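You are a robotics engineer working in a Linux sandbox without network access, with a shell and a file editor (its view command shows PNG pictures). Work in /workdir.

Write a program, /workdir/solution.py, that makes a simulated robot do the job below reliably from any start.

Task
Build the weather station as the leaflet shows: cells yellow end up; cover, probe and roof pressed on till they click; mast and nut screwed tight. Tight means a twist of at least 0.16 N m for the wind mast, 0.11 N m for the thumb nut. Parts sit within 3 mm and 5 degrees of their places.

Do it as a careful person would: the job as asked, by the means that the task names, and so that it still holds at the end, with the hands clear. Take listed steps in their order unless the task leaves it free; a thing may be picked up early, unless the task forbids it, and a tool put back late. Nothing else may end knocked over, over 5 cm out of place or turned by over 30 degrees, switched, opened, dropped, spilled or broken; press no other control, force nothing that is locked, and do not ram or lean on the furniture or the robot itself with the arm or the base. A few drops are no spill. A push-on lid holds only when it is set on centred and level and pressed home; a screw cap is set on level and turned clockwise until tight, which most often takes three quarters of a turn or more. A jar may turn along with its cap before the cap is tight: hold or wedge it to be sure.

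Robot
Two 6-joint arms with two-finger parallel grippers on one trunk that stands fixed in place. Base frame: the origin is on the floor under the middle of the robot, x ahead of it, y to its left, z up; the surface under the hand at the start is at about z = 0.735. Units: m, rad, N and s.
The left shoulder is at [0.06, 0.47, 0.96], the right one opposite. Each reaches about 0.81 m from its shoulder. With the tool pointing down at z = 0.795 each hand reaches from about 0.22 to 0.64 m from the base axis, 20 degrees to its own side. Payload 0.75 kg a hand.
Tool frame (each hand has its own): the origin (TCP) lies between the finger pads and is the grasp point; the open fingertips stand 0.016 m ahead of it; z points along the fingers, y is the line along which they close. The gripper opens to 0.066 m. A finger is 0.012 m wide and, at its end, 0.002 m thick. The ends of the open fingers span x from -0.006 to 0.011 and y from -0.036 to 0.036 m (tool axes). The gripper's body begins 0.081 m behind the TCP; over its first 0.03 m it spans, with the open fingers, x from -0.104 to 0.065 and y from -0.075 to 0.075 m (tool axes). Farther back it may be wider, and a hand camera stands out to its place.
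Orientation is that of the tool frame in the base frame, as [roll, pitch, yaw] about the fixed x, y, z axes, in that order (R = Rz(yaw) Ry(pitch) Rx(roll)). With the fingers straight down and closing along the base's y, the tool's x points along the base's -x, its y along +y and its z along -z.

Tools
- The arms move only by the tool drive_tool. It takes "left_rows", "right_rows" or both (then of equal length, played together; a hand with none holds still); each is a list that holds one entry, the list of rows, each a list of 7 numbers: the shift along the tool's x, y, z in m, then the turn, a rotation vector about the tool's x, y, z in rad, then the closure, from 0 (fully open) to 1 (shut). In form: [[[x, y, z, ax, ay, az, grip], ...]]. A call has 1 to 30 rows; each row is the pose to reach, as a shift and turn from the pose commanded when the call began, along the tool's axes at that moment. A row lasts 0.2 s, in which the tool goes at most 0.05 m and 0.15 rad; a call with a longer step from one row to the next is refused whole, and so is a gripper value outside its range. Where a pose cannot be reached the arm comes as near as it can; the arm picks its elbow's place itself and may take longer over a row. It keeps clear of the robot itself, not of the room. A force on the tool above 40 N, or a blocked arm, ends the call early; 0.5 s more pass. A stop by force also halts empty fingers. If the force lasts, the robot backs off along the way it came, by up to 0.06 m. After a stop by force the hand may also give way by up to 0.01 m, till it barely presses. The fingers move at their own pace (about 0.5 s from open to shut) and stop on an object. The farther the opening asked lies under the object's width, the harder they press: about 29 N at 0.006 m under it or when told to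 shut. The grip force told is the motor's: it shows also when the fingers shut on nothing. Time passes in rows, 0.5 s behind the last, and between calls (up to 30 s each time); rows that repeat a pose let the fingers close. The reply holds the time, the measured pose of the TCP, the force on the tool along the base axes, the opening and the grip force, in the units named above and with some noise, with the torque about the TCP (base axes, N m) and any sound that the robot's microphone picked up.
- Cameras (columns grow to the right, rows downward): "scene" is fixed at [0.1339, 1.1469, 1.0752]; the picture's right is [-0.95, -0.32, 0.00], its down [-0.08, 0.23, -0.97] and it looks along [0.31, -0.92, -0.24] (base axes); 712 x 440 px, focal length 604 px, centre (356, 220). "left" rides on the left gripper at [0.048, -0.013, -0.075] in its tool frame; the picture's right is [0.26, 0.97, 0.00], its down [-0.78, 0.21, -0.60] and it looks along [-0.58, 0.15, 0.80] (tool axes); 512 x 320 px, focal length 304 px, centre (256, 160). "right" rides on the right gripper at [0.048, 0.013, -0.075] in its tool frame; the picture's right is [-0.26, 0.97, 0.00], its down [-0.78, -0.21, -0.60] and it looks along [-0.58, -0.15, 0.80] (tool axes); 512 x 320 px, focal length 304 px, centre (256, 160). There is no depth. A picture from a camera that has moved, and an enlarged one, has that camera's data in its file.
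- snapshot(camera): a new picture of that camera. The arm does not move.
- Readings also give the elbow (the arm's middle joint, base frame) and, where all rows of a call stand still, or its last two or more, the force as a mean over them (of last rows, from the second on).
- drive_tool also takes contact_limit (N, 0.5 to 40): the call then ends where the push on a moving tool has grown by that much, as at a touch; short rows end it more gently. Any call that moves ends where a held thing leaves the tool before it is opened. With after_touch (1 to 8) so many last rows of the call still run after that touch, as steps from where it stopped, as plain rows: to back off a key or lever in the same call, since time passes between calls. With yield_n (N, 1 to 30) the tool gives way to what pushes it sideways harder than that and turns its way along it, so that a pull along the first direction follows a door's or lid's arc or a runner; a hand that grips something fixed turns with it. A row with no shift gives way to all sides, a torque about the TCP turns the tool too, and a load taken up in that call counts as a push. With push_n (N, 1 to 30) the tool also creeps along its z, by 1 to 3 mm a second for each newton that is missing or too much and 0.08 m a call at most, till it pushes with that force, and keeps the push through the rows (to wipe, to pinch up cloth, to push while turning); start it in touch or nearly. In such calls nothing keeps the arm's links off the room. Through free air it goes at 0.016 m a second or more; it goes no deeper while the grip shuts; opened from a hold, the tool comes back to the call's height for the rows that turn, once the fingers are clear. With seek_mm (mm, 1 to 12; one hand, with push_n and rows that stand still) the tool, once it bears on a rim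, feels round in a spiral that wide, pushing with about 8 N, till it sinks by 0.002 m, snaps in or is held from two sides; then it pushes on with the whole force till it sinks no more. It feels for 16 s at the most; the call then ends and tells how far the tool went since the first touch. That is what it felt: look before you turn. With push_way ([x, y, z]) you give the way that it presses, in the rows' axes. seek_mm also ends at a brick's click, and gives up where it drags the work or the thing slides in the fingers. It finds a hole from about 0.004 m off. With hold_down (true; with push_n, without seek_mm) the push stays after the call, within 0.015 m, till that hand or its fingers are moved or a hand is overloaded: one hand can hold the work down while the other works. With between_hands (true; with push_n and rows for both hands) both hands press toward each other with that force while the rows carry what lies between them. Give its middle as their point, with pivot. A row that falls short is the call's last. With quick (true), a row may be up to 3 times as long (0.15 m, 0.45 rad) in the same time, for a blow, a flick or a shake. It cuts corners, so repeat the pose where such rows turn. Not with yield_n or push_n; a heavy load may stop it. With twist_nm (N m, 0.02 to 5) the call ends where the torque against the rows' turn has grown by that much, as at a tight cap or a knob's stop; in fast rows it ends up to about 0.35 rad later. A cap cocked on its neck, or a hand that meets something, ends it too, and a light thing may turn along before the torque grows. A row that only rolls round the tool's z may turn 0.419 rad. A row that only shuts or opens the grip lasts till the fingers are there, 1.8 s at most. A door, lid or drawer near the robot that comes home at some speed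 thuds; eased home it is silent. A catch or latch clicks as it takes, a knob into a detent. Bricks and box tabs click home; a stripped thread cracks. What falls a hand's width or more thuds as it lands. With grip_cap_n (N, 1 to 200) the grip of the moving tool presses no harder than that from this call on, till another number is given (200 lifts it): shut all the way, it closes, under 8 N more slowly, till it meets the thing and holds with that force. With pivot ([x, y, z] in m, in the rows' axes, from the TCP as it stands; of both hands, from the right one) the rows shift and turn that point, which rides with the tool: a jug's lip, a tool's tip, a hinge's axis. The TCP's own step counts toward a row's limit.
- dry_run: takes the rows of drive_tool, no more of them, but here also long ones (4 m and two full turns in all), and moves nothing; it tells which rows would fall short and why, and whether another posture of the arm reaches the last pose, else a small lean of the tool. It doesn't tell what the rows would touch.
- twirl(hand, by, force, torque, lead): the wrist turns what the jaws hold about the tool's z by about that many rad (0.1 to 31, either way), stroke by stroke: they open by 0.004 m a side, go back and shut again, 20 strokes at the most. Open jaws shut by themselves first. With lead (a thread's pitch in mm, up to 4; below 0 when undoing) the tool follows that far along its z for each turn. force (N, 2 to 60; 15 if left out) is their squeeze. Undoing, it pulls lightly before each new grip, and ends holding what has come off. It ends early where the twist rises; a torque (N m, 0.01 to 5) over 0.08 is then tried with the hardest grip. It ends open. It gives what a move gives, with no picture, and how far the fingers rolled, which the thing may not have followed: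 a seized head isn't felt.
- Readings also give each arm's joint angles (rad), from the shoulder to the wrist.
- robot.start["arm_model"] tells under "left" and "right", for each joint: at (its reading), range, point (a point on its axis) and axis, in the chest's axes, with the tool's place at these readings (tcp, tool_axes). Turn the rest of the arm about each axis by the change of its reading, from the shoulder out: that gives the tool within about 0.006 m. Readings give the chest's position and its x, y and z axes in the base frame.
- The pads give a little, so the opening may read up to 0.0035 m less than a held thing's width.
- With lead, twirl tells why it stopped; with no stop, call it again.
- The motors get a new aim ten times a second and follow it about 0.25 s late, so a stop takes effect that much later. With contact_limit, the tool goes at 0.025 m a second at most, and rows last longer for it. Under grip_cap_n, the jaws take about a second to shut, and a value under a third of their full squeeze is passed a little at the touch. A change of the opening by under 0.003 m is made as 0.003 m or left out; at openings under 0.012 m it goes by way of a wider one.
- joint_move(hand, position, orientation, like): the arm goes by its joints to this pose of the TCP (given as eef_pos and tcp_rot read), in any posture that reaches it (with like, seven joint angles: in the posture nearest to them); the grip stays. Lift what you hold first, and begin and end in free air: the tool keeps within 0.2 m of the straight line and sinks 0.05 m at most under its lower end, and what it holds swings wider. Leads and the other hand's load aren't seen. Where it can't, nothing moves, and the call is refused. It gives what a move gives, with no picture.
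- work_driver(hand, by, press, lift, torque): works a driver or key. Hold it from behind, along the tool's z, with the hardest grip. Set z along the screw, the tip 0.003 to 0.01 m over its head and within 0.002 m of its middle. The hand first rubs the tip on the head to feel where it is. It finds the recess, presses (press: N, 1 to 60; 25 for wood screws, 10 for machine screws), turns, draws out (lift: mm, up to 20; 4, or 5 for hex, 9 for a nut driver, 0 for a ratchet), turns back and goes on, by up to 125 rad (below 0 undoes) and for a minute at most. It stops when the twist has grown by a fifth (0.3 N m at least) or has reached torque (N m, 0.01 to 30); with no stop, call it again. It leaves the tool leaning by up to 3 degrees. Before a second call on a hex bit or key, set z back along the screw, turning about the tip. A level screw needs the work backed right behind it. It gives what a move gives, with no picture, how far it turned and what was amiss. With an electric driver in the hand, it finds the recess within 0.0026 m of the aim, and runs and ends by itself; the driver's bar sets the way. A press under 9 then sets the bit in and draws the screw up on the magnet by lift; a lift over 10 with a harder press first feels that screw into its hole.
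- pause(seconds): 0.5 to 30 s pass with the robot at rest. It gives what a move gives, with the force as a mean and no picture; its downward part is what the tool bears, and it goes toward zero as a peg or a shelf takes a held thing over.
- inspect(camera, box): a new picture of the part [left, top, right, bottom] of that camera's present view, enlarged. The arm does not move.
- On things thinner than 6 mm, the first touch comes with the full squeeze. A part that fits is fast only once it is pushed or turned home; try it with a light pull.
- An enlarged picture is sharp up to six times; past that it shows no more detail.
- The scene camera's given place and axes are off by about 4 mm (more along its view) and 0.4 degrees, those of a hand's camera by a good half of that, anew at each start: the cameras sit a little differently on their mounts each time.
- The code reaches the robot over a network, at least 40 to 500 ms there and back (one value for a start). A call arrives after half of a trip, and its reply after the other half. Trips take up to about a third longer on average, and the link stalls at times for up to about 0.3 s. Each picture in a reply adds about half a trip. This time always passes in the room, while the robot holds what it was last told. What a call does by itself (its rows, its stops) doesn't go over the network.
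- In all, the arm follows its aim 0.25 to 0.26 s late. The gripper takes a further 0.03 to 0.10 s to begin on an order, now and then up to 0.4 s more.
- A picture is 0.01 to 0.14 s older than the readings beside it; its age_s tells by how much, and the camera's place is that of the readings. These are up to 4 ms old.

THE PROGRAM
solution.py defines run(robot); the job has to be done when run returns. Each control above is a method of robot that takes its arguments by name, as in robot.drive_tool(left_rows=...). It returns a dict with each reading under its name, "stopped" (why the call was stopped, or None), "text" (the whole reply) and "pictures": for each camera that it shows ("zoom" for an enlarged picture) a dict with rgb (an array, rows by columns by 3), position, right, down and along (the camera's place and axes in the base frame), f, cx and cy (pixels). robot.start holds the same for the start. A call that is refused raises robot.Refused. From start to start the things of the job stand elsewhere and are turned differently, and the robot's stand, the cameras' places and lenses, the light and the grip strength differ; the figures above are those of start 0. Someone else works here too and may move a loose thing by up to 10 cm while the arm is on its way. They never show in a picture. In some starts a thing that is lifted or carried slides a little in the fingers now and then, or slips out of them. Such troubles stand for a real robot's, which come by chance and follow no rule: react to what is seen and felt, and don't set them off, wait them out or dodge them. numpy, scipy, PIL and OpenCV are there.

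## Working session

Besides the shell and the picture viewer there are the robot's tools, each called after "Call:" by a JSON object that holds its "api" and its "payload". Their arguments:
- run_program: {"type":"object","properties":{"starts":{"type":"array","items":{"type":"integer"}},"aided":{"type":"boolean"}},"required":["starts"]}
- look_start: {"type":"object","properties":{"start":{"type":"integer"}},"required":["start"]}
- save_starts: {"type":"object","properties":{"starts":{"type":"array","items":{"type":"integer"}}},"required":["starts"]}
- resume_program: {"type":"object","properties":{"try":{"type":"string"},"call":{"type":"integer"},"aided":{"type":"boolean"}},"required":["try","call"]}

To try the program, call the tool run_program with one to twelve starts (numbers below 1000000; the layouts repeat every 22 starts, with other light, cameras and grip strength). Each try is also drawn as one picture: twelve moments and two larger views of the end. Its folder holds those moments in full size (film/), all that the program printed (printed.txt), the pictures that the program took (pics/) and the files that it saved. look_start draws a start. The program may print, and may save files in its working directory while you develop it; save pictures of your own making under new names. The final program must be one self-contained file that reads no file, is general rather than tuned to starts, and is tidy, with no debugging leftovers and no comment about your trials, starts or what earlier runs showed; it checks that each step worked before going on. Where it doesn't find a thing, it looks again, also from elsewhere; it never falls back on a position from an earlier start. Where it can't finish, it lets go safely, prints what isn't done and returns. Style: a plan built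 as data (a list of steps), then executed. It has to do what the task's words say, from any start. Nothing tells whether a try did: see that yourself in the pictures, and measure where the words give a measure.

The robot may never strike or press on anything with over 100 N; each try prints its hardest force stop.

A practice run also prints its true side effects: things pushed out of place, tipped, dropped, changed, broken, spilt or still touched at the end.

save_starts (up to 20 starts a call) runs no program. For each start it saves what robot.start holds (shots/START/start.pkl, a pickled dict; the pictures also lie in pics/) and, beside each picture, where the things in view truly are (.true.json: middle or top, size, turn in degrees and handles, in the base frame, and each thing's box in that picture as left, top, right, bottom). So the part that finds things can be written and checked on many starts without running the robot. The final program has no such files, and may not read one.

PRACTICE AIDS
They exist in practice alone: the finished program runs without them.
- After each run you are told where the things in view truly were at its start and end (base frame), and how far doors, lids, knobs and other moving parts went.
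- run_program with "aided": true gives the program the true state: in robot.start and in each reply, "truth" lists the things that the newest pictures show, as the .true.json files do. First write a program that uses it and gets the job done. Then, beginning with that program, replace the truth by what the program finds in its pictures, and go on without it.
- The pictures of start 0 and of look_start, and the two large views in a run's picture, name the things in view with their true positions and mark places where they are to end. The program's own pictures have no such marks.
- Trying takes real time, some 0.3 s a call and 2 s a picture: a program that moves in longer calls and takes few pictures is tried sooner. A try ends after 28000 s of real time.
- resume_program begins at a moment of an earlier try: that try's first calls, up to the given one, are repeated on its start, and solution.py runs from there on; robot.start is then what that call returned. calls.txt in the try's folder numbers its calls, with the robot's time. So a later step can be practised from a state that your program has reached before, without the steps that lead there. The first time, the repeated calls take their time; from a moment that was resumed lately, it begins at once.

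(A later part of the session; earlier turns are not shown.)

```bash
cd /workdir && ls -la . src dev && cat src/a_base.py
```

```text
.:
total 56
drwxr-xr-x  8 agent agent 4096 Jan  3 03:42 .
drwxr-xr-x 22 root  root  4096 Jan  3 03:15 ..
drwxr-xr-x  2 agent agent 4096 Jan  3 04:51 dev
drwxr-xr-x  2 agent agent 4096 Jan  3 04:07 pics
drwxr-xr-x 20 agent agent 4096 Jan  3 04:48 runs
drwxr-xr-x 22 agent agent 4096 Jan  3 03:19 shots
-rw-r--r--  1 agent agent 9987 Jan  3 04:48 solution.py
drwxr-xr-x  2 agent agent 4096 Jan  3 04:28 src
drwxr-xr-x  3 agent agent 4096 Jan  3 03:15 start0
-rw-r--r--  1 agent agent 1007 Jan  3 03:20 t1.py
-rw-r--r--  1 agent agent  621 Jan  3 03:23 t2.py

dev:
total 153616
drwxr-xr-x 2 agent agent     4096 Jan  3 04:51 .
drwxr-xr-x 8 agent agent     4096 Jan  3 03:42 ..
-rw-r--r-- 1 agent agent     1512 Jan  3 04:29 cal.py
-rw-r--r-- 1 agent agent     1272 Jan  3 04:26 col.py
-rw-r--r-- 1 agent agent      873 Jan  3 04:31 crop.py
-rw-r--r-- 1 agent agent     1217 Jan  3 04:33 dbg.py
-rw-r--r-- 1 agent agent      905 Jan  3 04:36 dbg2.py
-rw-r--r-- 1 agent agent     1204 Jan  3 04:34 det.py
-rw-r--r-- 1 agent agent     1075 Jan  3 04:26 e1.py
-rw-r--r-- 1 agent agent     1660 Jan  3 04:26 e2.py
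-rw-r--r-- 1 agent agent     2257 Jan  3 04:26 e3.py
-rw-r--r-- 1 agent agent      404 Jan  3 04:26 e4.py
-rw-r--r-- 1 agent agent     1023 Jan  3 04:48 e5.py
-rw-r--r-- 1 agent agent     2812 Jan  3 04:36 f0.pkl
-rw-r--r-- 1 agent agent     2812 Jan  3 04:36 f1.pkl
-rw-r--r-- 1 agent agent     2812 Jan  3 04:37 f11.pkl
-rw-r--r-- 1 agent agent     2812 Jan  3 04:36 f14.pkl
-rw-r--r-- 1 agent agent     2812 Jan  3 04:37 f16.pkl
-rw-r--r-- 1 agent agent     2812 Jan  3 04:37 f18.pkl
-rw-r--r-- 1 agent agent     2812 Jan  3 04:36 f2.pkl
-rw-r--r-- 1 agent agent     2812 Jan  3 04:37 f7.pkl
-rw-r--r-- 1 agent agent     2008 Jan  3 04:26 fing.py
-rw-r--r-- 1 agent agent     2781 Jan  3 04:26 fit1.py
-rw-r--r-- 1 agent agent     3791 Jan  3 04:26 found.py
-rw-r--r-- 1 agent agent      874 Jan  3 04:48 fr.py
-rw-r--r-- 1 agent agent      532 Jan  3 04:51 fr2.py
-rw-r--r-- 1 agent agent      901 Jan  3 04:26 grip.py
-rw-r--r-- 1 agent agent      720 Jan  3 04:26 kin.py
-rw-r--r-- 1 agent agent      572 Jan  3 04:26 lib.py
-rw-r--r-- 1 agent agent     1453 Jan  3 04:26 lib0.py
-rw-r--r-- 1 agent agent     1225 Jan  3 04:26 ortho.py
-rw-r--r-- 1 agent agent      893 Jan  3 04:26 own.py
-rw-r--r-- 1 agent agent     4392 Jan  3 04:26 sfm.py
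-rw-r--r-- 1 agent agent     6877 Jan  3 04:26 shapefit.py
-rw-r--r-- 1 agent agent      519 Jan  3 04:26 sheet.py
-rw-r--r-- 1 agent agent 20009470 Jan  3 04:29 v0.pkl
-rw-r--r-- 1 agent agent 17057797 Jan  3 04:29 v1.pkl
-rw-r--r-- 1 agent agent 20009470 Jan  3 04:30 v11.pkl
-rw-r--r-- 1 agent agent 20009470 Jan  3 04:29 v14.pkl
-rw-r--r-- 1 agent agent 20009470 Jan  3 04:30 v16.pkl
-rw-r--r-- 1 agent agent 20009470 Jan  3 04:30 v18.pkl
-rw-r--r-- 1 agent agent 20009470 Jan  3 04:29 v2.pkl
-rw-r--r-- 1 agent agent 20009470 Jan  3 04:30 v7.pkl

src:
total 64
drwxr-xr-x 2 agent agent  4096 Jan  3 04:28 .
drwxr-xr-x 8 agent agent  4096 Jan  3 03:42 ..
-rw-r--r-- 1 agent agent  5173 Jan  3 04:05 a_base.py
-rw-r--r-- 1 agent agent  8365 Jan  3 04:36 b_shapes.py
-rw-r--r-- 1 agent agent 11649 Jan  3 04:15 c_fit.py
-rw-r--r-- 1 agent agent  7176 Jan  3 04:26 d_calib.py
-rw-r--r-- 1 agent agent 14174 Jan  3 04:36 e_search.py
"""Builds the weather station of the leaflet with two arms.

The hands first survey the table; the same pictures calibrate both arms.  Every
part is a small solid model that is fitted to the pictures, whether it lies on
the table, sits in a hand or is already in place.  PLAN lists the steps.

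Poses are 4x4 matrices in the calibrated base frame; units are m, rad, N and s.
"""
import functools
import itertools
import math
from dataclasses import dataclass, field

import cv2
import numpy as np
from scipy import ndimage
from scipy.spatial import ConvexHull, cKDTree
from scipy.spatial.transform import Rotation

MM = 0.001
DEG = math.pi / 180
UP = np.array([0.0, 0.0, 1.0])
HANDS = ("left", "right")


class Trouble(Exception):
    """A step did not work out; the message says why."""


# ------------------------------------------------------------------ geometry

def rot_x(a):
    c, s = math.cos(a), math.sin(a)
    return np.array([[1, 0, 0], [0, c, -s], [0, s, c]])


def rot_y(a):
    c, s = math.cos(a), math.sin(a)
    return np.array([[c, 0, s], [0, 1, 0], [-s, 0, c]])


def rot_z(a):
    c, s = math.cos(a), math.sin(a)
    return np.array([[c, -s, 0], [s, c, 0], [0, 0, 1]])


def rot(vector):
    return cv2.Rodrigues(np.asarray(vector, float))[0]


def rotvec(matrix):
    return Rotation.from_matrix(matrix).as_rotvec()


def pose(position=(0, 0, 0), rotation=None):
    T = np.eye(4)
    T[:3, 3] = position
    if rotation is not None:
        T[:3, :3] = rotation
    return T


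def inv(T):
    return pose(-T[:3, :3].T @ T[:3, 3], T[:3, :3].T)


def apply(T, points):
    return np.asarray(points) @ T[:3, :3].T + T[:3, 3]


def shifted(T, shift):
    return pose(T[:3, 3] + shift, T[:3, :3])


def turned(T, vector, about):
    """T turned by a rotation vector about a point."""
    R = rot(vector)
    return pose(about + R @ (T[:3, 3] - about), R @ T[:3, :3])


def between(A, B, share):
    turn = rotvec(B[:3, :3] @ A[:3, :3].T)
    return pose(A[:3, 3] + share * (B[:3, 3] - A[:3, 3]), rot(share * turn) @ A[:3, :3])


def difference(A, B):
    """The shift and the turn that lead from pose A to pose B."""
    return np.r_[B[:3, 3] - A[:3, 3], rotvec(B[:3, :3] @ A[:3, :3].T)]


def norm(v):
    return float(np.linalg.norm(v))


def unit(v):
    return np.asarray(v, float) / max(norm(v), 1e-12)


def swing(a, b):
    """The shortest rotation vector that takes direction a to direction b."""
    axis = np.cross(a, b)
    if norm(axis) < 1e-9:
        axis = np.cross(a, [0.6, 0.8, 0.0]) if np.dot(a, b) < 0 else axis
    return unit(axis) * math.atan2(norm(np.cross(a, b)), np.dot(a, b))


def wrap(angle):
    return (angle + math.pi) % (2 * math.pi) - math.pi


def heading(v):
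    return math.atan2(v[1], v[0])


def lean(T):
    """The angle between a pose's z axis and the vertical."""
    return math.acos(np.clip(T[2, 2], -1, 1))


def pointing(azimuth, tilt=0.0, roll=0.0):
    """Tool axes: fingers down, then tipped by `tilt` toward `azimuth`."""
    return rot_z(azimuth) @ rot_y(math.pi - tilt) @ rot_z(roll)


def skew(v):
    S = np.zeros(v.shape[:-1] + (3, 3))
    S[..., 0, 1], S[..., 0, 2], S[..., 1, 2] = -v[..., 2], v[..., 1], -v[..., 0]
    return S - np.swapaxes(S, -1, -2)


# ---------------------------------------------------------------- kinematics

UPPER_ARM, FOREARM, WRIST, ELBOW_OFFSET = 0.30594, 0.3, 0.1997, 0.1974
# The part of each joint's range that is used; it keeps off the singular postures.
JOINT_LOW = np.array([-2.4, -1.2, 0.30, -2.3, 0.20, -2.95])
JOINT_HIGH = np.array([2.4, 1.19, 2.7, 2.3, 2.12, 2.95])
FULL_OPENING = 0.066


def arm_points(shoulder, q):
    """Elbow, wrist centre and forearm axes at joint angles q."""
    A, upper, fore = rot_z(q[0]), q[1] + ELBOW_OFFSET, q[1] + q[2]
    elbow = shoulder + UPPER_ARM * A @ [math.sin(upper), 0, math.cos(upper)]
    wrist = elbow + FOREARM * A @ [math.sin(fore), 0, math.cos(fore)]
    return elbow, wrist, A @ rot_y(fore)


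def forward(shoulder, q):
    _, wrist, R = arm_points(shoulder, q)
    R = R @ rot_z(q[3]) @ rot_y(q[4]) @ rot_z(q[5])
    return pose(wrist + WRIST * R[:, 2], R)


def inverse(shoulder, T):
    """Elbow-up joint angles; beyond its reach the arm comes out straight."""
    x, y, z = T[:3, 3] - WRIST * T[:3, 2] - shoulder
    out, span = math.hypot(x, y), math.sqrt(x * x + y * y + z * z)
    cosine = (UPPER_ARM ** 2 + span ** 2 - FOREARM ** 2) / (2 * UPPER_ARM * span)
    upper = math.atan2(out, z) - math.acos(max(-1.0, min(1.0, cosine)))
    fore = math.atan2(out - UPPER_ARM * math.sin(upper), z - UPPER_ARM * math.cos(upper))
    base = math.atan2(y, x)
    M = (rot_z(base) @ rot_y(fore)).T @ T[:3, :3]
    return np.array([base, upper - ELBOW_OFFSET, fore - upper + ELBOW_OFFSET,
                     math.atan2(M[1, 2], M[0, 2]), math.acos(max(-1.0, min(1.0, M[2, 2]))),
                     math.atan2(M[2, 1], -M[2, 0])])


def joint_margin(q):
    return float(min((q - JOINT_LOW).min(), (JOINT_HIGH - q).min()))


def camera_pose(picture):
    axes = np.array([picture["right"], picture["down"], picture["along"]], float).T
    u, _, vt = np.linalg.svd(axes)
    return pose(picture["position"], u @ vt)
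```

```bash
cd /workdir && cat src/b_shapes.py
```

```text
# -------------------------------------------------------------------- shapes

class Piece:
    """A convex solid, or (with `facing`) a flat mark seen from that side only."""

    def __init__(self, points, colour, facing=None):
        self.points, self.colour, self.facing = np.asarray(points, float), colour, facing
        self.middle = (self.points.min(0) + self.points.max(0)) / 2
        self.radius = np.linalg.norm(self.points - self.middle, axis=1).max()
        if facing is None:
            self.hull = ConvexHull(self.points)
            self.planes = np.unique(np.round(self.hull.equations, 6), axis=0)

    def entry(self, origin, rays):
        """How far along each ray the solid begins; infinite where the ray misses it."""
        slope = rays @ self.planes[:, :3].T
        slope[np.abs(slope) < 1e-12] = 1e-12
        depth = -(self.planes[:, :3] @ origin + self.planes[:, 3]) / slope
        near, far = np.where(slope < 0, depth, 0).max(1), np.where(slope > 0, depth, np.inf).min(1)
        return np.where(near < far, near, np.inf)

    def distance(self, points):
        return (points @ self.planes[:, :3].T + self.planes[:, 3]).max(-1)

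    def skin(self, spacing):
        """Points spread over the surface."""
        points = []
        for a, b, c in self.points[self.hull.simplices]:
            n, m = (math.ceil(norm(side) / spacing) + 1 for side in (b - a, c - a))
            u, v = np.meshgrid(np.linspace(0, 1, n), np.linspace(0, 1, m))
            inside = u + v <= 1 + 1e-9
            points.append(a + np.outer(u[inside], b - a) + np.outer(v[inside], c - a))
        points = np.vstack(points)
        return points[np.unique(np.round(points / spacing), axis=0, return_index=True)[1]]


def circle(radius, z, sides=40):
    a = np.linspace(0, 2 * math.pi, sides, endpoint=False)
    return np.c_[radius * np.cos(a), radius * np.sin(a), np.full(sides, z)]


def lathe(colour, *profile, at=(0, 0, 0), axes=np.eye(3), sides=40):
    """A turned piece from (radius, height) pairs; all in mm."""
    return Piece((np.vstack([circle(r, z, sides) for r, z in profile]) @ axes.T + at) * MM, colour)


def block(colour, xs, ys, zs, axes=np.eye(3)):
    return Piece(np.array(list(itertools.product(xs, ys, zs))) @ axes.T * MM, colour)


def loft(colour, *layers):
    """A piece through rectangles, each given as (height, x range, y range) in mm."""
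    return Piece(np.array([(x, y, z) for z, xs, ys in layers for x in xs for y in ys]) * MM, colour)


def rounded(colour, half_x, half_y, corner, *profile):
    """A box with round corners from (inset, height) pairs in mm."""
    rings = [circle(corner - inset, z, 16) @ rot_z(11.25 * DEG) for inset, z in profile]
    return Piece(np.vstack([c + np.sign(c) * [half_x - corner, half_y - corner, 0] for c in rings]) * MM, colour)


def hole(radius, z, at=(0, 0, 0), facing=1):
    return Piece((circle(radius, z, 24) + at) * MM, "shade", facing * UP)


class Shape:
    def __init__(self, *pieces):
        self.pieces = pieces
        self.solids = [p for p in pieces if p.facing is None]
        self.points = np.vstack([p.points for p in self.solids])
        self.middle = (self.points.min(0) + self.points.max(0)) / 2
        self.radius = np.linalg.norm(self.points - self.middle, axis=1).max()
        self.height = self.points[:, 2].max()

    def skin(self):
        return np.vstack([p.skin(3 * MM if p.radius < 0.1 else p.radius / 25) for p in self.solids])

    def distance(self, points):
        """How far points lie outside the shape (rather too little); below zero inside."""
        return np.min([p.distance(points) for p in self.solids], 0)


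def rotor_pieces():
    yield from (lathe("black", (10.8, 0), (10.8, 30)), hole(4.6, 30))
    cup = [(13.2 * math.cos(a), 13.2 * math.sin(a) - 1.2) for a in np.radians([0, 20, 40, 60, 78])]
    for A in (rot_z(k * 120 * DEG) for k in range(3)):
        yield block("black", (9, 39), (-1.7, 1.7), (12.1, 15.5), A)
        yield lathe("black", *cup, at=A @ [50.1, 0, 13.8], axes=A @ rot_x(90 * DEG), sides=20)


def vane_pieces():
    fin = ((-51.7, 0.7), (-51.7, 12.6), (-68.6, 39), (-88, 39), (-81.7, 0.7))
    return (lathe("red", (11, 0), (11, 22.7)), hole(4.6, 22.7),
            block("red", (-51.7, 43.1), (-2.2, 2.2), (2.2, 6.7)),
            lathe("steel", (2.2, 43.1), (4.8, 47.1), (4.8, 59.7), (0.5, 78),
                  at=(0, 0, 4.5), axes=rot_y(90 * DEG), sides=16),
            Piece(np.array([(x, y, z) for x, z in fin for y in (-1, 1)]) * MM, "red"))


# The sockets' places along the base, in mm.
TEMP, HOLDER, WIND, RAIN, CELL_STEP = -110, -35, 35, 110, 9.27

# Each shape stands upright on its origin.
SHAPES = {
    "cell": Shape(lathe("black", (7, 0), (7, 35)), lathe("yellow", (7, 35), (7, 47.6))),
    "cover": Shape(rounded("blue", 23.3, 13.7, 3, (0, 0), (0, 53), (1.5, 55))),
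    "probe": Shape(lathe("red", (6.8, 0), (6.8, 70), (5.3, 72))),
    "louvre": Shape(lathe("white", (26, 0), (26, 8.1), (9, 13)), hole(7.5, 13)),
    "roof": Shape(lathe("blue", (26, 0), (26, 11), (20, 14.5), (11, 18), (2, 19))),
    "tube": Shape(lathe("grey", (17, 0), (17, 70))),
    "funnel": Shape(lathe("black", (13.5, 0), (13.5, 8.5)),
                    lathe("black", (17.7, 8.5), (17.7, 13), (26, 21.5), (26, 31))),
    "mast": Shape(lathe("black", (13.8, 10), (13.8, 26)), lathe("steel", (9, 26), (9, 97.5)),
                  lathe("steel", (4, 97.5), (4, 167), (3, 170))),
    "rotor": Shape(*rotor_pieces()),
    "ring": Shape(lathe("white", (10.2, 0), (11, 0.8), (11, 7.2), (10.2, 8)), hole(4.3, 8)),
    "vane": Shape(*vane_pieces()),
    "nut": Shape(lathe("blue", (13, 0), (13, 13.2), (11, 16))),
    "base": Shape(rounded("grey", 150, 42.4, 4, (0, 0), (0, 24), (2, 26)),
                  lathe("black", (14.8, 26), (14.8, 37.5), at=(TEMP, 0, 0)), hole(3, 37.5, (TEMP, 0, 0)),
                  block("black", (HOLDER - 19.5, HOLDER + 19.5), (-10.3, 10.3), (26, 60)),
                  hole(7.25, 60, (HOLDER - CELL_STEP, 0, 0)), hole(7.25, 60, (HOLDER + CELL_STEP, 0, 0)),
                  lathe("black", (14.8, 26), (14.8, 37.5), at=(WIND, 0, 0)), hole(3.9, 37.5, (WIND, 0, 0)),
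                  lathe("black", (21.4, 26), (21.4, 43.5), at=(RAIN, 0, 0))),
    # The mat and what belongs to it share one origin, under the base's middle.
    "mat": Shape(block("mat", (-430, 430), (-150, 150), (-9, 0))),
    "rack": Shape(block("wood", (-337, -193), (71, 109), (0, 19))),
    "stand": Shape(block("wood", (208, 242), (-17, 17), (0, 15))),
    "peg": Shape(lathe("wood", (3.5, 0), (3.5, 14), at=(176, 105, 0), sides=8)),
    "leaflet": Shape(loft("paper", (-9, (-235, 235), (168, 337)), (270, (-235, 235), (329, 337)))),
}
MAT_THICKNESS = 9 * MM
# Parts that may stand in a holder on the mat: the holder, and the part's place there in mm.
HOMES = {"probe": ("rack", (-215, 90, 6)), "mast": ("stand", (225, 0, 5)), "vane": ("peg", (176, 105, 0))}
HOLDERS = [holder for holder, _ in HOMES.values()]

FINGER_TIP = ((16, (-1.1, 8.8), (0, 1.7)), (-44, (-21.8, 20.6), (5.4, 28.5)))
FINGER_ROOT = ((-41, (-20, 20), (5, 27)), (-48, (-22, 28), (5, 31)), (-56, (-24, 31), (5.5, 34)),
               (-66, (-24, 30), (6, 37)), (-82, (-22, 20), (7, 42)))
HAND_BODY = (block("black", (-20, 22), (-75, 75), (-112, -80)),
             block("black", (-35, 35), (-35, 35), (-235, -105)),
             loft("black", (-85, (-104, -60), (-23, 23)), (-140, (-112, -20), (-23, 23))),
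             loft("black", (-70, (40, 66), (-30, 30)), (-100, (20, 66), (-30, 30))))
LIMB = Shape(block("black", (-36, 36), (-36, 36), (-30, 330)))


def fingers(colour, width, *lofts):
    """Both fingers' pieces at an opening in mm."""
    return [loft(colour, *[(z, xs, [side * (y + width / 2) for y in ys]) for z, xs, ys in layers])
            for layers in lofts for side in (1, -1)]


@functools.cache
def hand_shape(width):
    """The gripper in its tool frame at an opening in whole mm."""
    return Shape(*fingers("black", width, FINGER_TIP, FINGER_ROOT), *HAND_BODY)


class Thing:
    """A shape at a pose T."""

    def __init__(self, kind, T, shape=None):
        self.kind, self.T, self.shape = kind, T, shape or SHAPES[kind]

    @property
    def middle(self):
        return apply(self.T, self.shape.middle)

    def at(self, T):
        return Thing(self.kind, T, self.shape)
```

```bash
cd /workdir && cat src/c_fit.py src/d_calib.py
```

```text
# ------------------------------------------------------- pictures and fitting

def sigmoid(x):
    return 0.5 + 0.5 * np.tanh(0.5 * x)


def likeness(rgb, colour):
    """How much balanced pixels look like a colour of the kit, from 0 to 1."""
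    r, g, b = np.moveaxis(np.log(rgb + 6.0), -1, 0)
    light, warm = np.log(rgb.mean(-1) + 6.0), r - b
    if colour == "blue":
        return sigmoid((-warm - 0.35) / 0.09)
    if colour == "red":
        return sigmoid((r - g - 0.60) / 0.07)
    if colour == "yellow":
        return sigmoid((g - b - 0.58) / 0.07) * sigmoid((0.42 - (r - g)) / 0.05)
    if colour == "mat":
        return sigmoid((r - g - 0.23) / 0.02) * sigmoid((0.5 - (r - g)) / 0.04) * sigmoid((warm - 0.5) / 0.05)
    if colour == "black":
        return sigmoid((math.log(68) - light) / 0.16) * sigmoid((0.5 - warm) / 0.1)
    if colour == "shade":
        return np.full(light.shape, 0.6)
    plain = sigmoid((0.21 - warm) / 0.05) * sigmoid((warm + 0.4) / 0.06)
    if colour == "white":
        return plain * sigmoid((light - math.log(115)) / 0.2)
    return plain * sigmoid((light - math.log(66)) / 0.16)


def contrast_cues(rgb, colour):
    """Measures that fall by about 1 where a part of this colour gives way to its background."""
    r, g, b = np.moveaxis(np.log(rgb + 6.0), -1, 0)
    light, warm = np.log(rgb.mean(-1) + 6.0), r - b
    return np.array({"blue": [-warm / 0.3], "red": [(r - g) / 0.25], "yellow": [(g - b) / 0.25],
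                     "black": [-(light + 0.6 * warm) / 0.5], "shade": [-light / 0.25],
                     "white": [-abs(warm) / 0.15, light / 0.4], "grey": [-abs(warm) / 0.2, light / 0.7],
                     "mat": [(r - g) / 0.12, -light / 0.4]}[colour])


class View:
    """A picture with its camera's pose, and the mask of what no hand hides."""

    def __init__(self, rgb, f, centre, T, arm=None, q=None):
        self.rgb, self.f, self.centre, self.T = np.asarray(rgb), f, np.asarray(centre, float), T
        self.arm, self.q = arm, q
        self.size = np.array(self.rgb.shape[1::-1])
        self.free = np.ones(self.rgb.shape[:2], bool)
        self.gain = np.ones(3, np.float32)

    def project(self, points):
        local = (np.asarray(points) - self.T[:3, 3]) @ self.T[:3, :3]
        return local[..., :2] / np.maximum(local[..., 2:], 0.004) * self.f + self.centre

    def rays(self, pixels):
        return np.c_[(pixels - self.centre) / self.f, np.ones(len(pixels))] @ self.T[:3, :3].T

    def depth(self, points):
        return (np.asarray(points) - self.T[:3, 3]) @ self.T[:3, 2]

    def shows(self, pixels):
        """Whether pixels lie in the picture, clear of the hands."""
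        inside = ((pixels >= 1) & (pixels < self.size - 1)).all(-1)
        u, v = np.moveaxis(np.clip(pixels, 0, self.size - 1).astype(int), -1, 0)
        return inside & self.free[v, u]

    def colours(self, pixels):
        """The balanced colours at a two-dimensional array of pixels."""
        return cv2.remap(self.rgb, (pixels - 0.5).astype(np.float32), None, cv2.INTER_LINEAR,
                         borderMode=cv2.BORDER_REPLICATE) * self.gain

    def cover(self, point_sets, grow=0):
        """The mask of the pixels that these convex point sets cover."""
        mask = np.zeros(self.free.shape, np.uint8)
        for points in point_sets:
            if self.depth(points).max() > 0.01:
                corners = np.clip(self.project(points) - 0.5, -30000, 30000) * 16
                cv2.fillConvexPoly(mask, cv2.convexHull(corners.astype(np.int32)), 1, shift=4)
        if grow:
            return cv2.distanceTransform(1 - mask, cv2.DIST_L2, 3) <= grow
        return mask > 0


def in_line(view, thing, others):
    """The (piece, pose) pairs of other things that the view shows close to this thing."""
    eye, found = view.T[:3, 3], []
    sight = thing.middle - eye

    def close(middle, radius):
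        offset = middle - eye
        angle = math.acos(max(-1.0, min(1.0, unit(offset) @ unit(sight))))
        return angle < 1.1 * (radius / norm(offset) + thing.shape.radius / norm(sight))

    for other in others:
        if other is not thing and close(other.middle, other.shape.radius):
            found += [(p, other.T) for p in other.shape.solids if close(apply(other.T, p.middle), p.radius)]
    return found


def outline(view, thing, around, count=90):
    """Points on the thing's visible contours: places, outward normals, piece numbers."""
    eye, shape, found = view.T[:3, 3], thing.shape, []
    spacing = max(2.0, 6 * shape.radius * view.f / view.depth(thing.middle) / count)
    for number, piece in enumerate(shape.pieces):
        points = apply(thing.T, piece.points)
        if piece.facing is not None and unit(eye - points[0]) @ thing.T[:3, :3] @ piece.facing < 0.3:
            continue
        pixels = view.project(points)
        first = cv2.convexHull(pixels.astype(np.float32), returnPoints=False)[:, 0]
        second = np.roll(first, -1)
        sides = pixels[second] - pixels[first]
        lengths = np.linalg.norm(sides, axis=1) + 1e-9
        ends = np.cumsum(lengths)
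        along = np.arange(spacing / 2, ends[-1], spacing)
        k = np.searchsorted(ends, along)
        share = (1 - (ends[k] - along) / lengths[k])[:, None]
        found.append(np.c_[points[first[k]] * (1 - share) + points[second[k]] * share,
                           sides[k][:, ::-1] * [1, -1] / lengths[k, None], np.full(len(k), number)])
    found = np.vstack(found)
    found = found[view.shows(view.project(found[:, :3]))]
    places, normals, numbers = found[:, :3], found[:, 3:5], found[:, 5].astype(int)
    colours = np.array([p.colour for p in shape.pieces])[numbers]
    depth = view.depth(places)
    rays = view.rays(view.project(places) + normals * np.maximum(1.0, 0.3 * MM * view.f / depth)[:, None])
    visible = np.ones(len(places), bool)
    for piece, T in [(p, thing.T) for p in shape.solids] + around:
        entry = piece.entry((eye - T[:3, 3]) @ T[:3, :3], rays @ T[:3, :3])
        visible &= (entry > depth - 1.5 * MM) & ~(np.isfinite(entry) & (colours == piece.colour))
    return places[visible], normals[visible], numbers[visible]


def find_edges(view, pixels, normals, colours, reach):
    """Searches along each normal for the edge of that colour: offsets in pixels, and weights."""
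    step, side = max(0.5, reach / 12), 4
    count = math.ceil(reach / step) + side + 1
    offsets = np.arange(-count, count + 1) * step
    line = pixels[:, None] + offsets[None, :, None] * normals[:, None]
    across = normals[:, None, ::-1] * [1, -1] * step
    rgb = sum(view.colours(line + k * across) for k in (-1.5, 0, 1.5)) / 3
    level = np.sqrt(rgb + 8.0)
    level = np.concatenate([level, 1.5 * (level[..., :1] - level[..., 2:])], -1)
    slope = np.linalg.norm(ndimage.gaussian_filter1d(level, 1.0, axis=1, order=1), axis=2)
    fitting = np.full(slope.shape, 0.6)
    for colour in set(colours) - {"steel"}:
        smooth = ndimage.uniform_filter1d(rgb[colours == colour], 3, axis=1)
        cue, like = contrast_cues(smooth, colour), likeness(smooth, colour)
        drop = (np.roll(cue, side - 1, 2) - np.roll(cue, 1 - side, 2)).max(0).clip(0, 1)
        fitting[colours == colour] = drop * (0.35 + 0.65 * np.roll(like, side - 1, 1)) \
            * (1 - 0.7 * np.roll(like, 1 - side, 1))
    peak = (slope >= np.roll(slope, 1, 1)) & (slope >= np.roll(slope, -1, 1)) & (np.abs(offsets) <= reach)
    clear = ndimage.minimum_filter1d(view.shows(line), 2 * side - 1, axis=1)
    strength = slope / (slope + 0.25) * fitting * peak * clear
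    best = np.argmax(strength * np.exp(-0.5 * (offsets / reach) ** 2), 1).clip(1, len(offsets) - 2)
    rows = np.arange(len(best))
    a, b, c = (slope[rows, best + k] for k in (-1, 0, 1))
    fine = np.clip(0.5 * (a - c) / np.minimum(a - 2 * b + c, -1e-6), -0.5, 0.5)
    weight = strength[rows, best]
    return offsets[best] + fine * step, np.where(weight > 0.08, weight, 0.0)


def belief(thing, shift, turn, axes=np.eye(3)):
    """A prior for fit(): the present pose, with its spread along and about the given axes."""
    frame = np.kron(np.eye(2), axes)
    spread = np.r_[np.broadcast_to(shift, 3), np.broadcast_to(turn, 3)]
    return thing.T.copy(), frame @ np.diag(spread ** -2.0) @ frame.T


def fit(beliefs, views, scene=(), reaches=(3, 2, 1.2, 0.8), wobble=0.4 * MM):
    """Moves things until their contours lie on the pictures' edges.

    `beliefs` maps each thing to its prior, `reaches` are the search widths in mm,
    and each picture may shift as a whole by about `wobble`.  Returns, for each
    thing, the share of its contour points that found an edge, and their number.
    """
    things = list(beliefs)
    scene = things + [t for t in scene if t not in beliefs]
    around = {(i, j): in_line(view, thing, scene) for i, thing in enumerate(things) for j, view in enumerate(views)}
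    size, slips = 6 * len(things) + 2 * len(views), np.zeros((len(views), 2))
    for reach in np.array(reaches) * MM:
        terms = []
        for (i, j), pieces in around.items():
            thing, view = things[i], views[j]
            if view.depth(thing.middle) < 0.03:
                continue
            pieces = in_line(view, thing, scene) if len(things) > 1 else pieces
            places, normals, numbers = outline(view, thing, pieces)
            if len(places) < 4:
                continue
            scale = view.f / view.depth(thing.middle)
            pixels, wide = view.project(places), max(reach * scale, 1.6)
            colours = np.array([p.colour for p in thing.shape.pieces])[numbers]
            offsets, weights = find_edges(view, pixels + slips[j] * scale, normals, colours, wide)
            back = np.c_[normals, -((pixels - view.centre) * normals).sum(1) / view.f] @ view.T[:3, :3].T
            back *= (view.f / view.depth(places))[:, None]
            J = np.zeros((len(places), size))
            J[:, 6 * i:6 * i + 6] = np.c_[back, np.cross(places - thing.middle, back)]
            J[:, size - 2 * len(views) + 2 * j:][:, :2] = normals * scale
            noise = math.hypot(0.3, 0.08 * MM * scale) * math.sqrt(max(1.0, len(places) / 12))
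            terms.append((i, J, offsets, weights / noise ** 2, max(0.25 * wide, 0.6), scale))
        H0, g0 = np.zeros((size, size)), np.zeros(size)
        for i, thing in enumerate(things):
            T, stiffness = beliefs[thing]
            centre = pose(thing.shape.middle)
            H0[6 * i:6 * i + 6, 6 * i:6 * i + 6] = stiffness
            g0[6 * i:6 * i + 6] = stiffness @ difference(thing.T @ centre, T @ centre)
        rest = np.arange(6 * len(things), size)
        H0[rest, rest], g0[rest] = wobble ** -2, -slips.ravel() * wobble ** -2
        step = np.zeros(size)
        for soft in (4, 2, 1, 1, 1):
            H, g = H0.copy(), g0.copy()
            for _, J, offsets, weights, width, _ in terms:
                w = weights / (1 + ((offsets - J @ step) / (soft * width)) ** 2) ** 2
                H, g = H + J.T * w @ J, g + J.T * w @ offsets
            step = np.linalg.solve(H, g)
        for i, thing in enumerate(things):
            thing.T = shifted(turned(thing.T, step[6 * i + 3:6 * i + 6], thing.middle), step[6 * i:6 * i + 3])
        slips += step[rest].reshape(-1, 2)
    support = {}
    for i, thing in enumerate(things):
        hits = [(weights > 0) & (np.abs(offsets - J @ step) < max(0.9, 0.45 * MM * scale))
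                for k, J, offsets, weights, _, scale in terms if k == i]
        hits = np.concatenate(hits) if hits else np.zeros(1, bool)
        support[thing] = float(hits.mean()), int(hits.sum())
    return support


# --------------------------------------------------------------- calibration

def find_tracks(views):
    """Features that several views share, as lists of (view index, ray)."""
    sift, found = cv2.SIFT_create(nfeatures=700, contrastThreshold=0.025), []
    for view in views:
        grey = cv2.cvtColor(view.rgb, cv2.COLOR_RGB2GRAY)
        grey = cv2.resize(grey, None, fx=2, fy=2, interpolation=cv2.INTER_CUBIC)
        free = cv2.resize(view.free.astype(np.uint8), grey.shape[::-1])
        keys, traits = sift.detectAndCompute(grey, cv2.erode(free, np.ones((13, 13))))
        pixels = (np.array([k.pt for k in keys]).reshape(-1, 2) + 0.25) / 2
        found.append(((pixels - view.centre) / view.f, traits))
    parent, matcher = {}, cv2.BFMatcher()

    def root(node):
        while parent.setdefault(node, node) != node:
            parent[node] = node = parent[parent[node]]
        return node

    for i, j in itertools.combinations(range(len(views)), 2):
        (rays_i, traits_i), (rays_j, traits_j) = found[i], found[j]
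        if min(len(rays_i), len(rays_j)) < 15 or views[i].T[:3, 2] @ views[j].T[:3, 2] < 0.7:
            continue
        pairs = np.array([(a.queryIdx, a.trainIdx) for a, b in matcher.knnMatch(traits_i, traits_j, k=2)
                          if a.distance < 0.65 * b.distance])
        if len(pairs) < 12:
            continue
        _, good = cv2.findEssentialMat(rays_i[pairs[:, 0]], rays_j[pairs[:, 1]], np.eye(3),
                                       cv2.RANSAC, 0.995, 0.7 / views[i].f)
        if good is not None and good.sum() >= 10:
            for a, b in pairs[good.ravel() > 0]:
                parent[root((i, a))] = root((j, b))
    groups = {}
    for node in list(parent):
        groups.setdefault(root(node), []).append(node)
    return [[(i, found[i][0][k]) for i, k in group] for group in groups.values()
            if 3 <= len(group) == len({i for i, _ in group})]


def triangulate(rays):
    """The point nearest to (origin, direction) rays."""
    A, b = np.eye(3) * 1e-9, np.zeros(3)
    for origin, direction in rays:
        M = np.eye(3) - np.outer(unit(direction), unit(direction))
        A, b = A + M, b + M @ origin
    return np.linalg.solve(A, b)


def seat_camera(arm, views):
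    """Finds where the camera sits on its hand from the fingertips that all views show."""
    mean = View(np.mean([v.rgb for v in views], 0, np.float32), views[0].f, views[0].centre, arm.mount)
    ends = [p.points[p.points[:, 2] > 0] for p in fingers("shade", arm.width / MM, FINGER_TIP)]
    mean.free = mean.cover(ends, grow=60)
    tips = Thing("fingers", np.eye(4), Shape(*fingers("shade", arm.width / MM, FINGER_TIP)))
    support, _ = fit({tips: belief(tips, 4 * MM, 0.003)}, [mean], (), (7, 5, 3, 2, 1, 0.6), 1e-6)[tips]
    if support < 0.6:
        raise Trouble(f"the {arm.name} camera does not show its fingertips")
    arm.mount = inv(tips.T) @ arm.mount


def calibrate(arms, views, tracks, levelling=None):
    """Bundle adjustment: finds each arm's joint offsets, and moves the views to their true places.

    `levelling` is a motion of the whole scene after which the features' heights are right.
    """
    points = np.array([triangulate([(views[i].T[:3, 3], views[i].T[:3, :3] @ np.r_[ray, 1]) for i, ray in t])
                       for t in tracks]).reshape(-1, 3)
    keep = (points[:, 2] > 0.6) & (points[:, 2] < 1.1) & (np.abs(points[:, :2]).max(1) < 1.2)
    tracks, points = [t for t, k in zip(tracks, keep) if k], points[keep]
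    if len(tracks) < 100:
        raise Trouble("the survey pictures share too few features to calibrate the arms")
    of_view = np.array([i for t in tracks for i, _ in t])
    of_point = np.array([j for j, t in enumerate(tracks) for _ in t])
    seen = np.array([ray for t in tracks for _, ray in t])
    n, m, f = len(views), len(tracks), views[0].f
    cameras = np.array([view.T for view in views])
    heights = None if levelling is None else apply(levelling, points)[:, 2]
    spread = np.r_[0.02, 0.02, 0.02, 0.06, 0.06, 0.1, [0.3 * MM] * 3, [0.005] * 3]
    errors = np.array([arm.errors for arm in arms])
    stiffness = np.r_[[0.3 * MM] * 3, [0.05 * DEG] * 3] ** -2.0
    size = 6 * n + errors.size

    for turn in range(0 if heights is None else 14, 24):
        R, offset = cameras[of_view, :3, :3], points[of_point] - cameras[of_view, :3, 3]
        local = np.einsum("nji,nj->ni", R, offset)
        miss = (local[:, :2] / local[:, 2:] - seen) * f
        weight = 1 / (1 + (miss ** 2).sum(1) / max(0.4, 12 * 0.78 ** turn) ** 2) / 0.5 ** 2
        lens = np.zeros((len(seen), 2, 3))
        lens[:, 0, 0] = lens[:, 1, 1] = f / local[:, 2]
        lens[:, :, 2] = -f * local[:, :2] / local[:, 2:] ** 2
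        by_point = lens @ R.transpose(0, 2, 1)
        by_camera = np.concatenate([-by_point, by_point @ skew(offset)], 2)
        wp = by_point.transpose(0, 2, 1) * weight[:, None, None]
        wc = by_camera.transpose(0, 2, 1) * weight[:, None, None]
        Hp, gp, mixed = np.tile(100 * np.eye(3), (m, 1, 1)), np.zeros((m, 3)), np.zeros((n, m, 6, 3))
        np.add.at(Hp, of_point, wp @ by_point)
        np.add.at(gp, of_point, (wp @ miss[..., None])[..., 0])
        if heights is not None:
            firmness = 1 / ((2 * MM) ** 2 + (points[:, 2] - heights) ** 2)
            Hp[:, 2, 2] += firmness
            gp[:, 2] += firmness * (points[:, 2] - heights)
        mixed[of_view, of_point] = wc @ by_point
        Hp = np.linalg.inv(Hp)
        reduced = (mixed @ Hp).transpose(0, 2, 1, 3).reshape(6 * n, -1)
        mixed = mixed.transpose(0, 2, 1, 3).reshape(6 * n, -1)
        H, g = np.zeros((size, size)), np.zeros(size)
        H[:6 * n, :6 * n], g[:6 * n] = -reduced @ mixed.T, -reduced @ gp.ravel()
        H[6 * n:, 6 * n:] = np.diag(np.tile(spread ** -2.0, len(arms)))
        g[6 * n:] = (errors / spread ** 2).ravel()
        for i, view in enumerate(views):
            own, mine, a = np.arange(6 * i, 6 * i + 6), of_view == i, arms.index(view.arm)
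            H[np.ix_(own, own)] += (wc[mine] @ by_camera[mine]).sum(0)
            g[own] += (wc[mine] @ miss[mine][..., None]).sum(0).ravel()
            model = view.arm.camera_at(view.q, errors[a])
            slopes = [difference(model, view.arm.camera_at(view.q, errors[a] + d)) / 1e-4
                      for d in 1e-4 * np.eye(len(spread))]
            J = np.c_[np.eye(6), -np.array(slopes).T]
            both = np.r_[own, 6 * n + a * len(spread) + np.arange(len(spread))]
            H[np.ix_(both, both)] += J.T * stiffness @ J
            g[both] += J.T * stiffness @ difference(model, cameras[i])
        step = -np.linalg.solve(H, g)
        points -= (Hp @ (gp + (mixed.T @ step[:6 * n]).reshape(m, 3))[..., None])[..., 0]
        errors += step[6 * n:].reshape(errors.shape)
        for T, d in zip(cameras, step[:6 * n].reshape(n, 6)):
            T[:] = pose(T[:3, 3] + d[:3], rot(d[3:]) @ T[:3, :3])
    if np.median(np.linalg.norm(miss, axis=1)) > 0.8:
        raise Trouble("the arms' calibration did not settle")
    for arm, error in zip(arms, errors):
        arm.errors = error
    for view, T in zip(views, cameras):
        view.T = T
```

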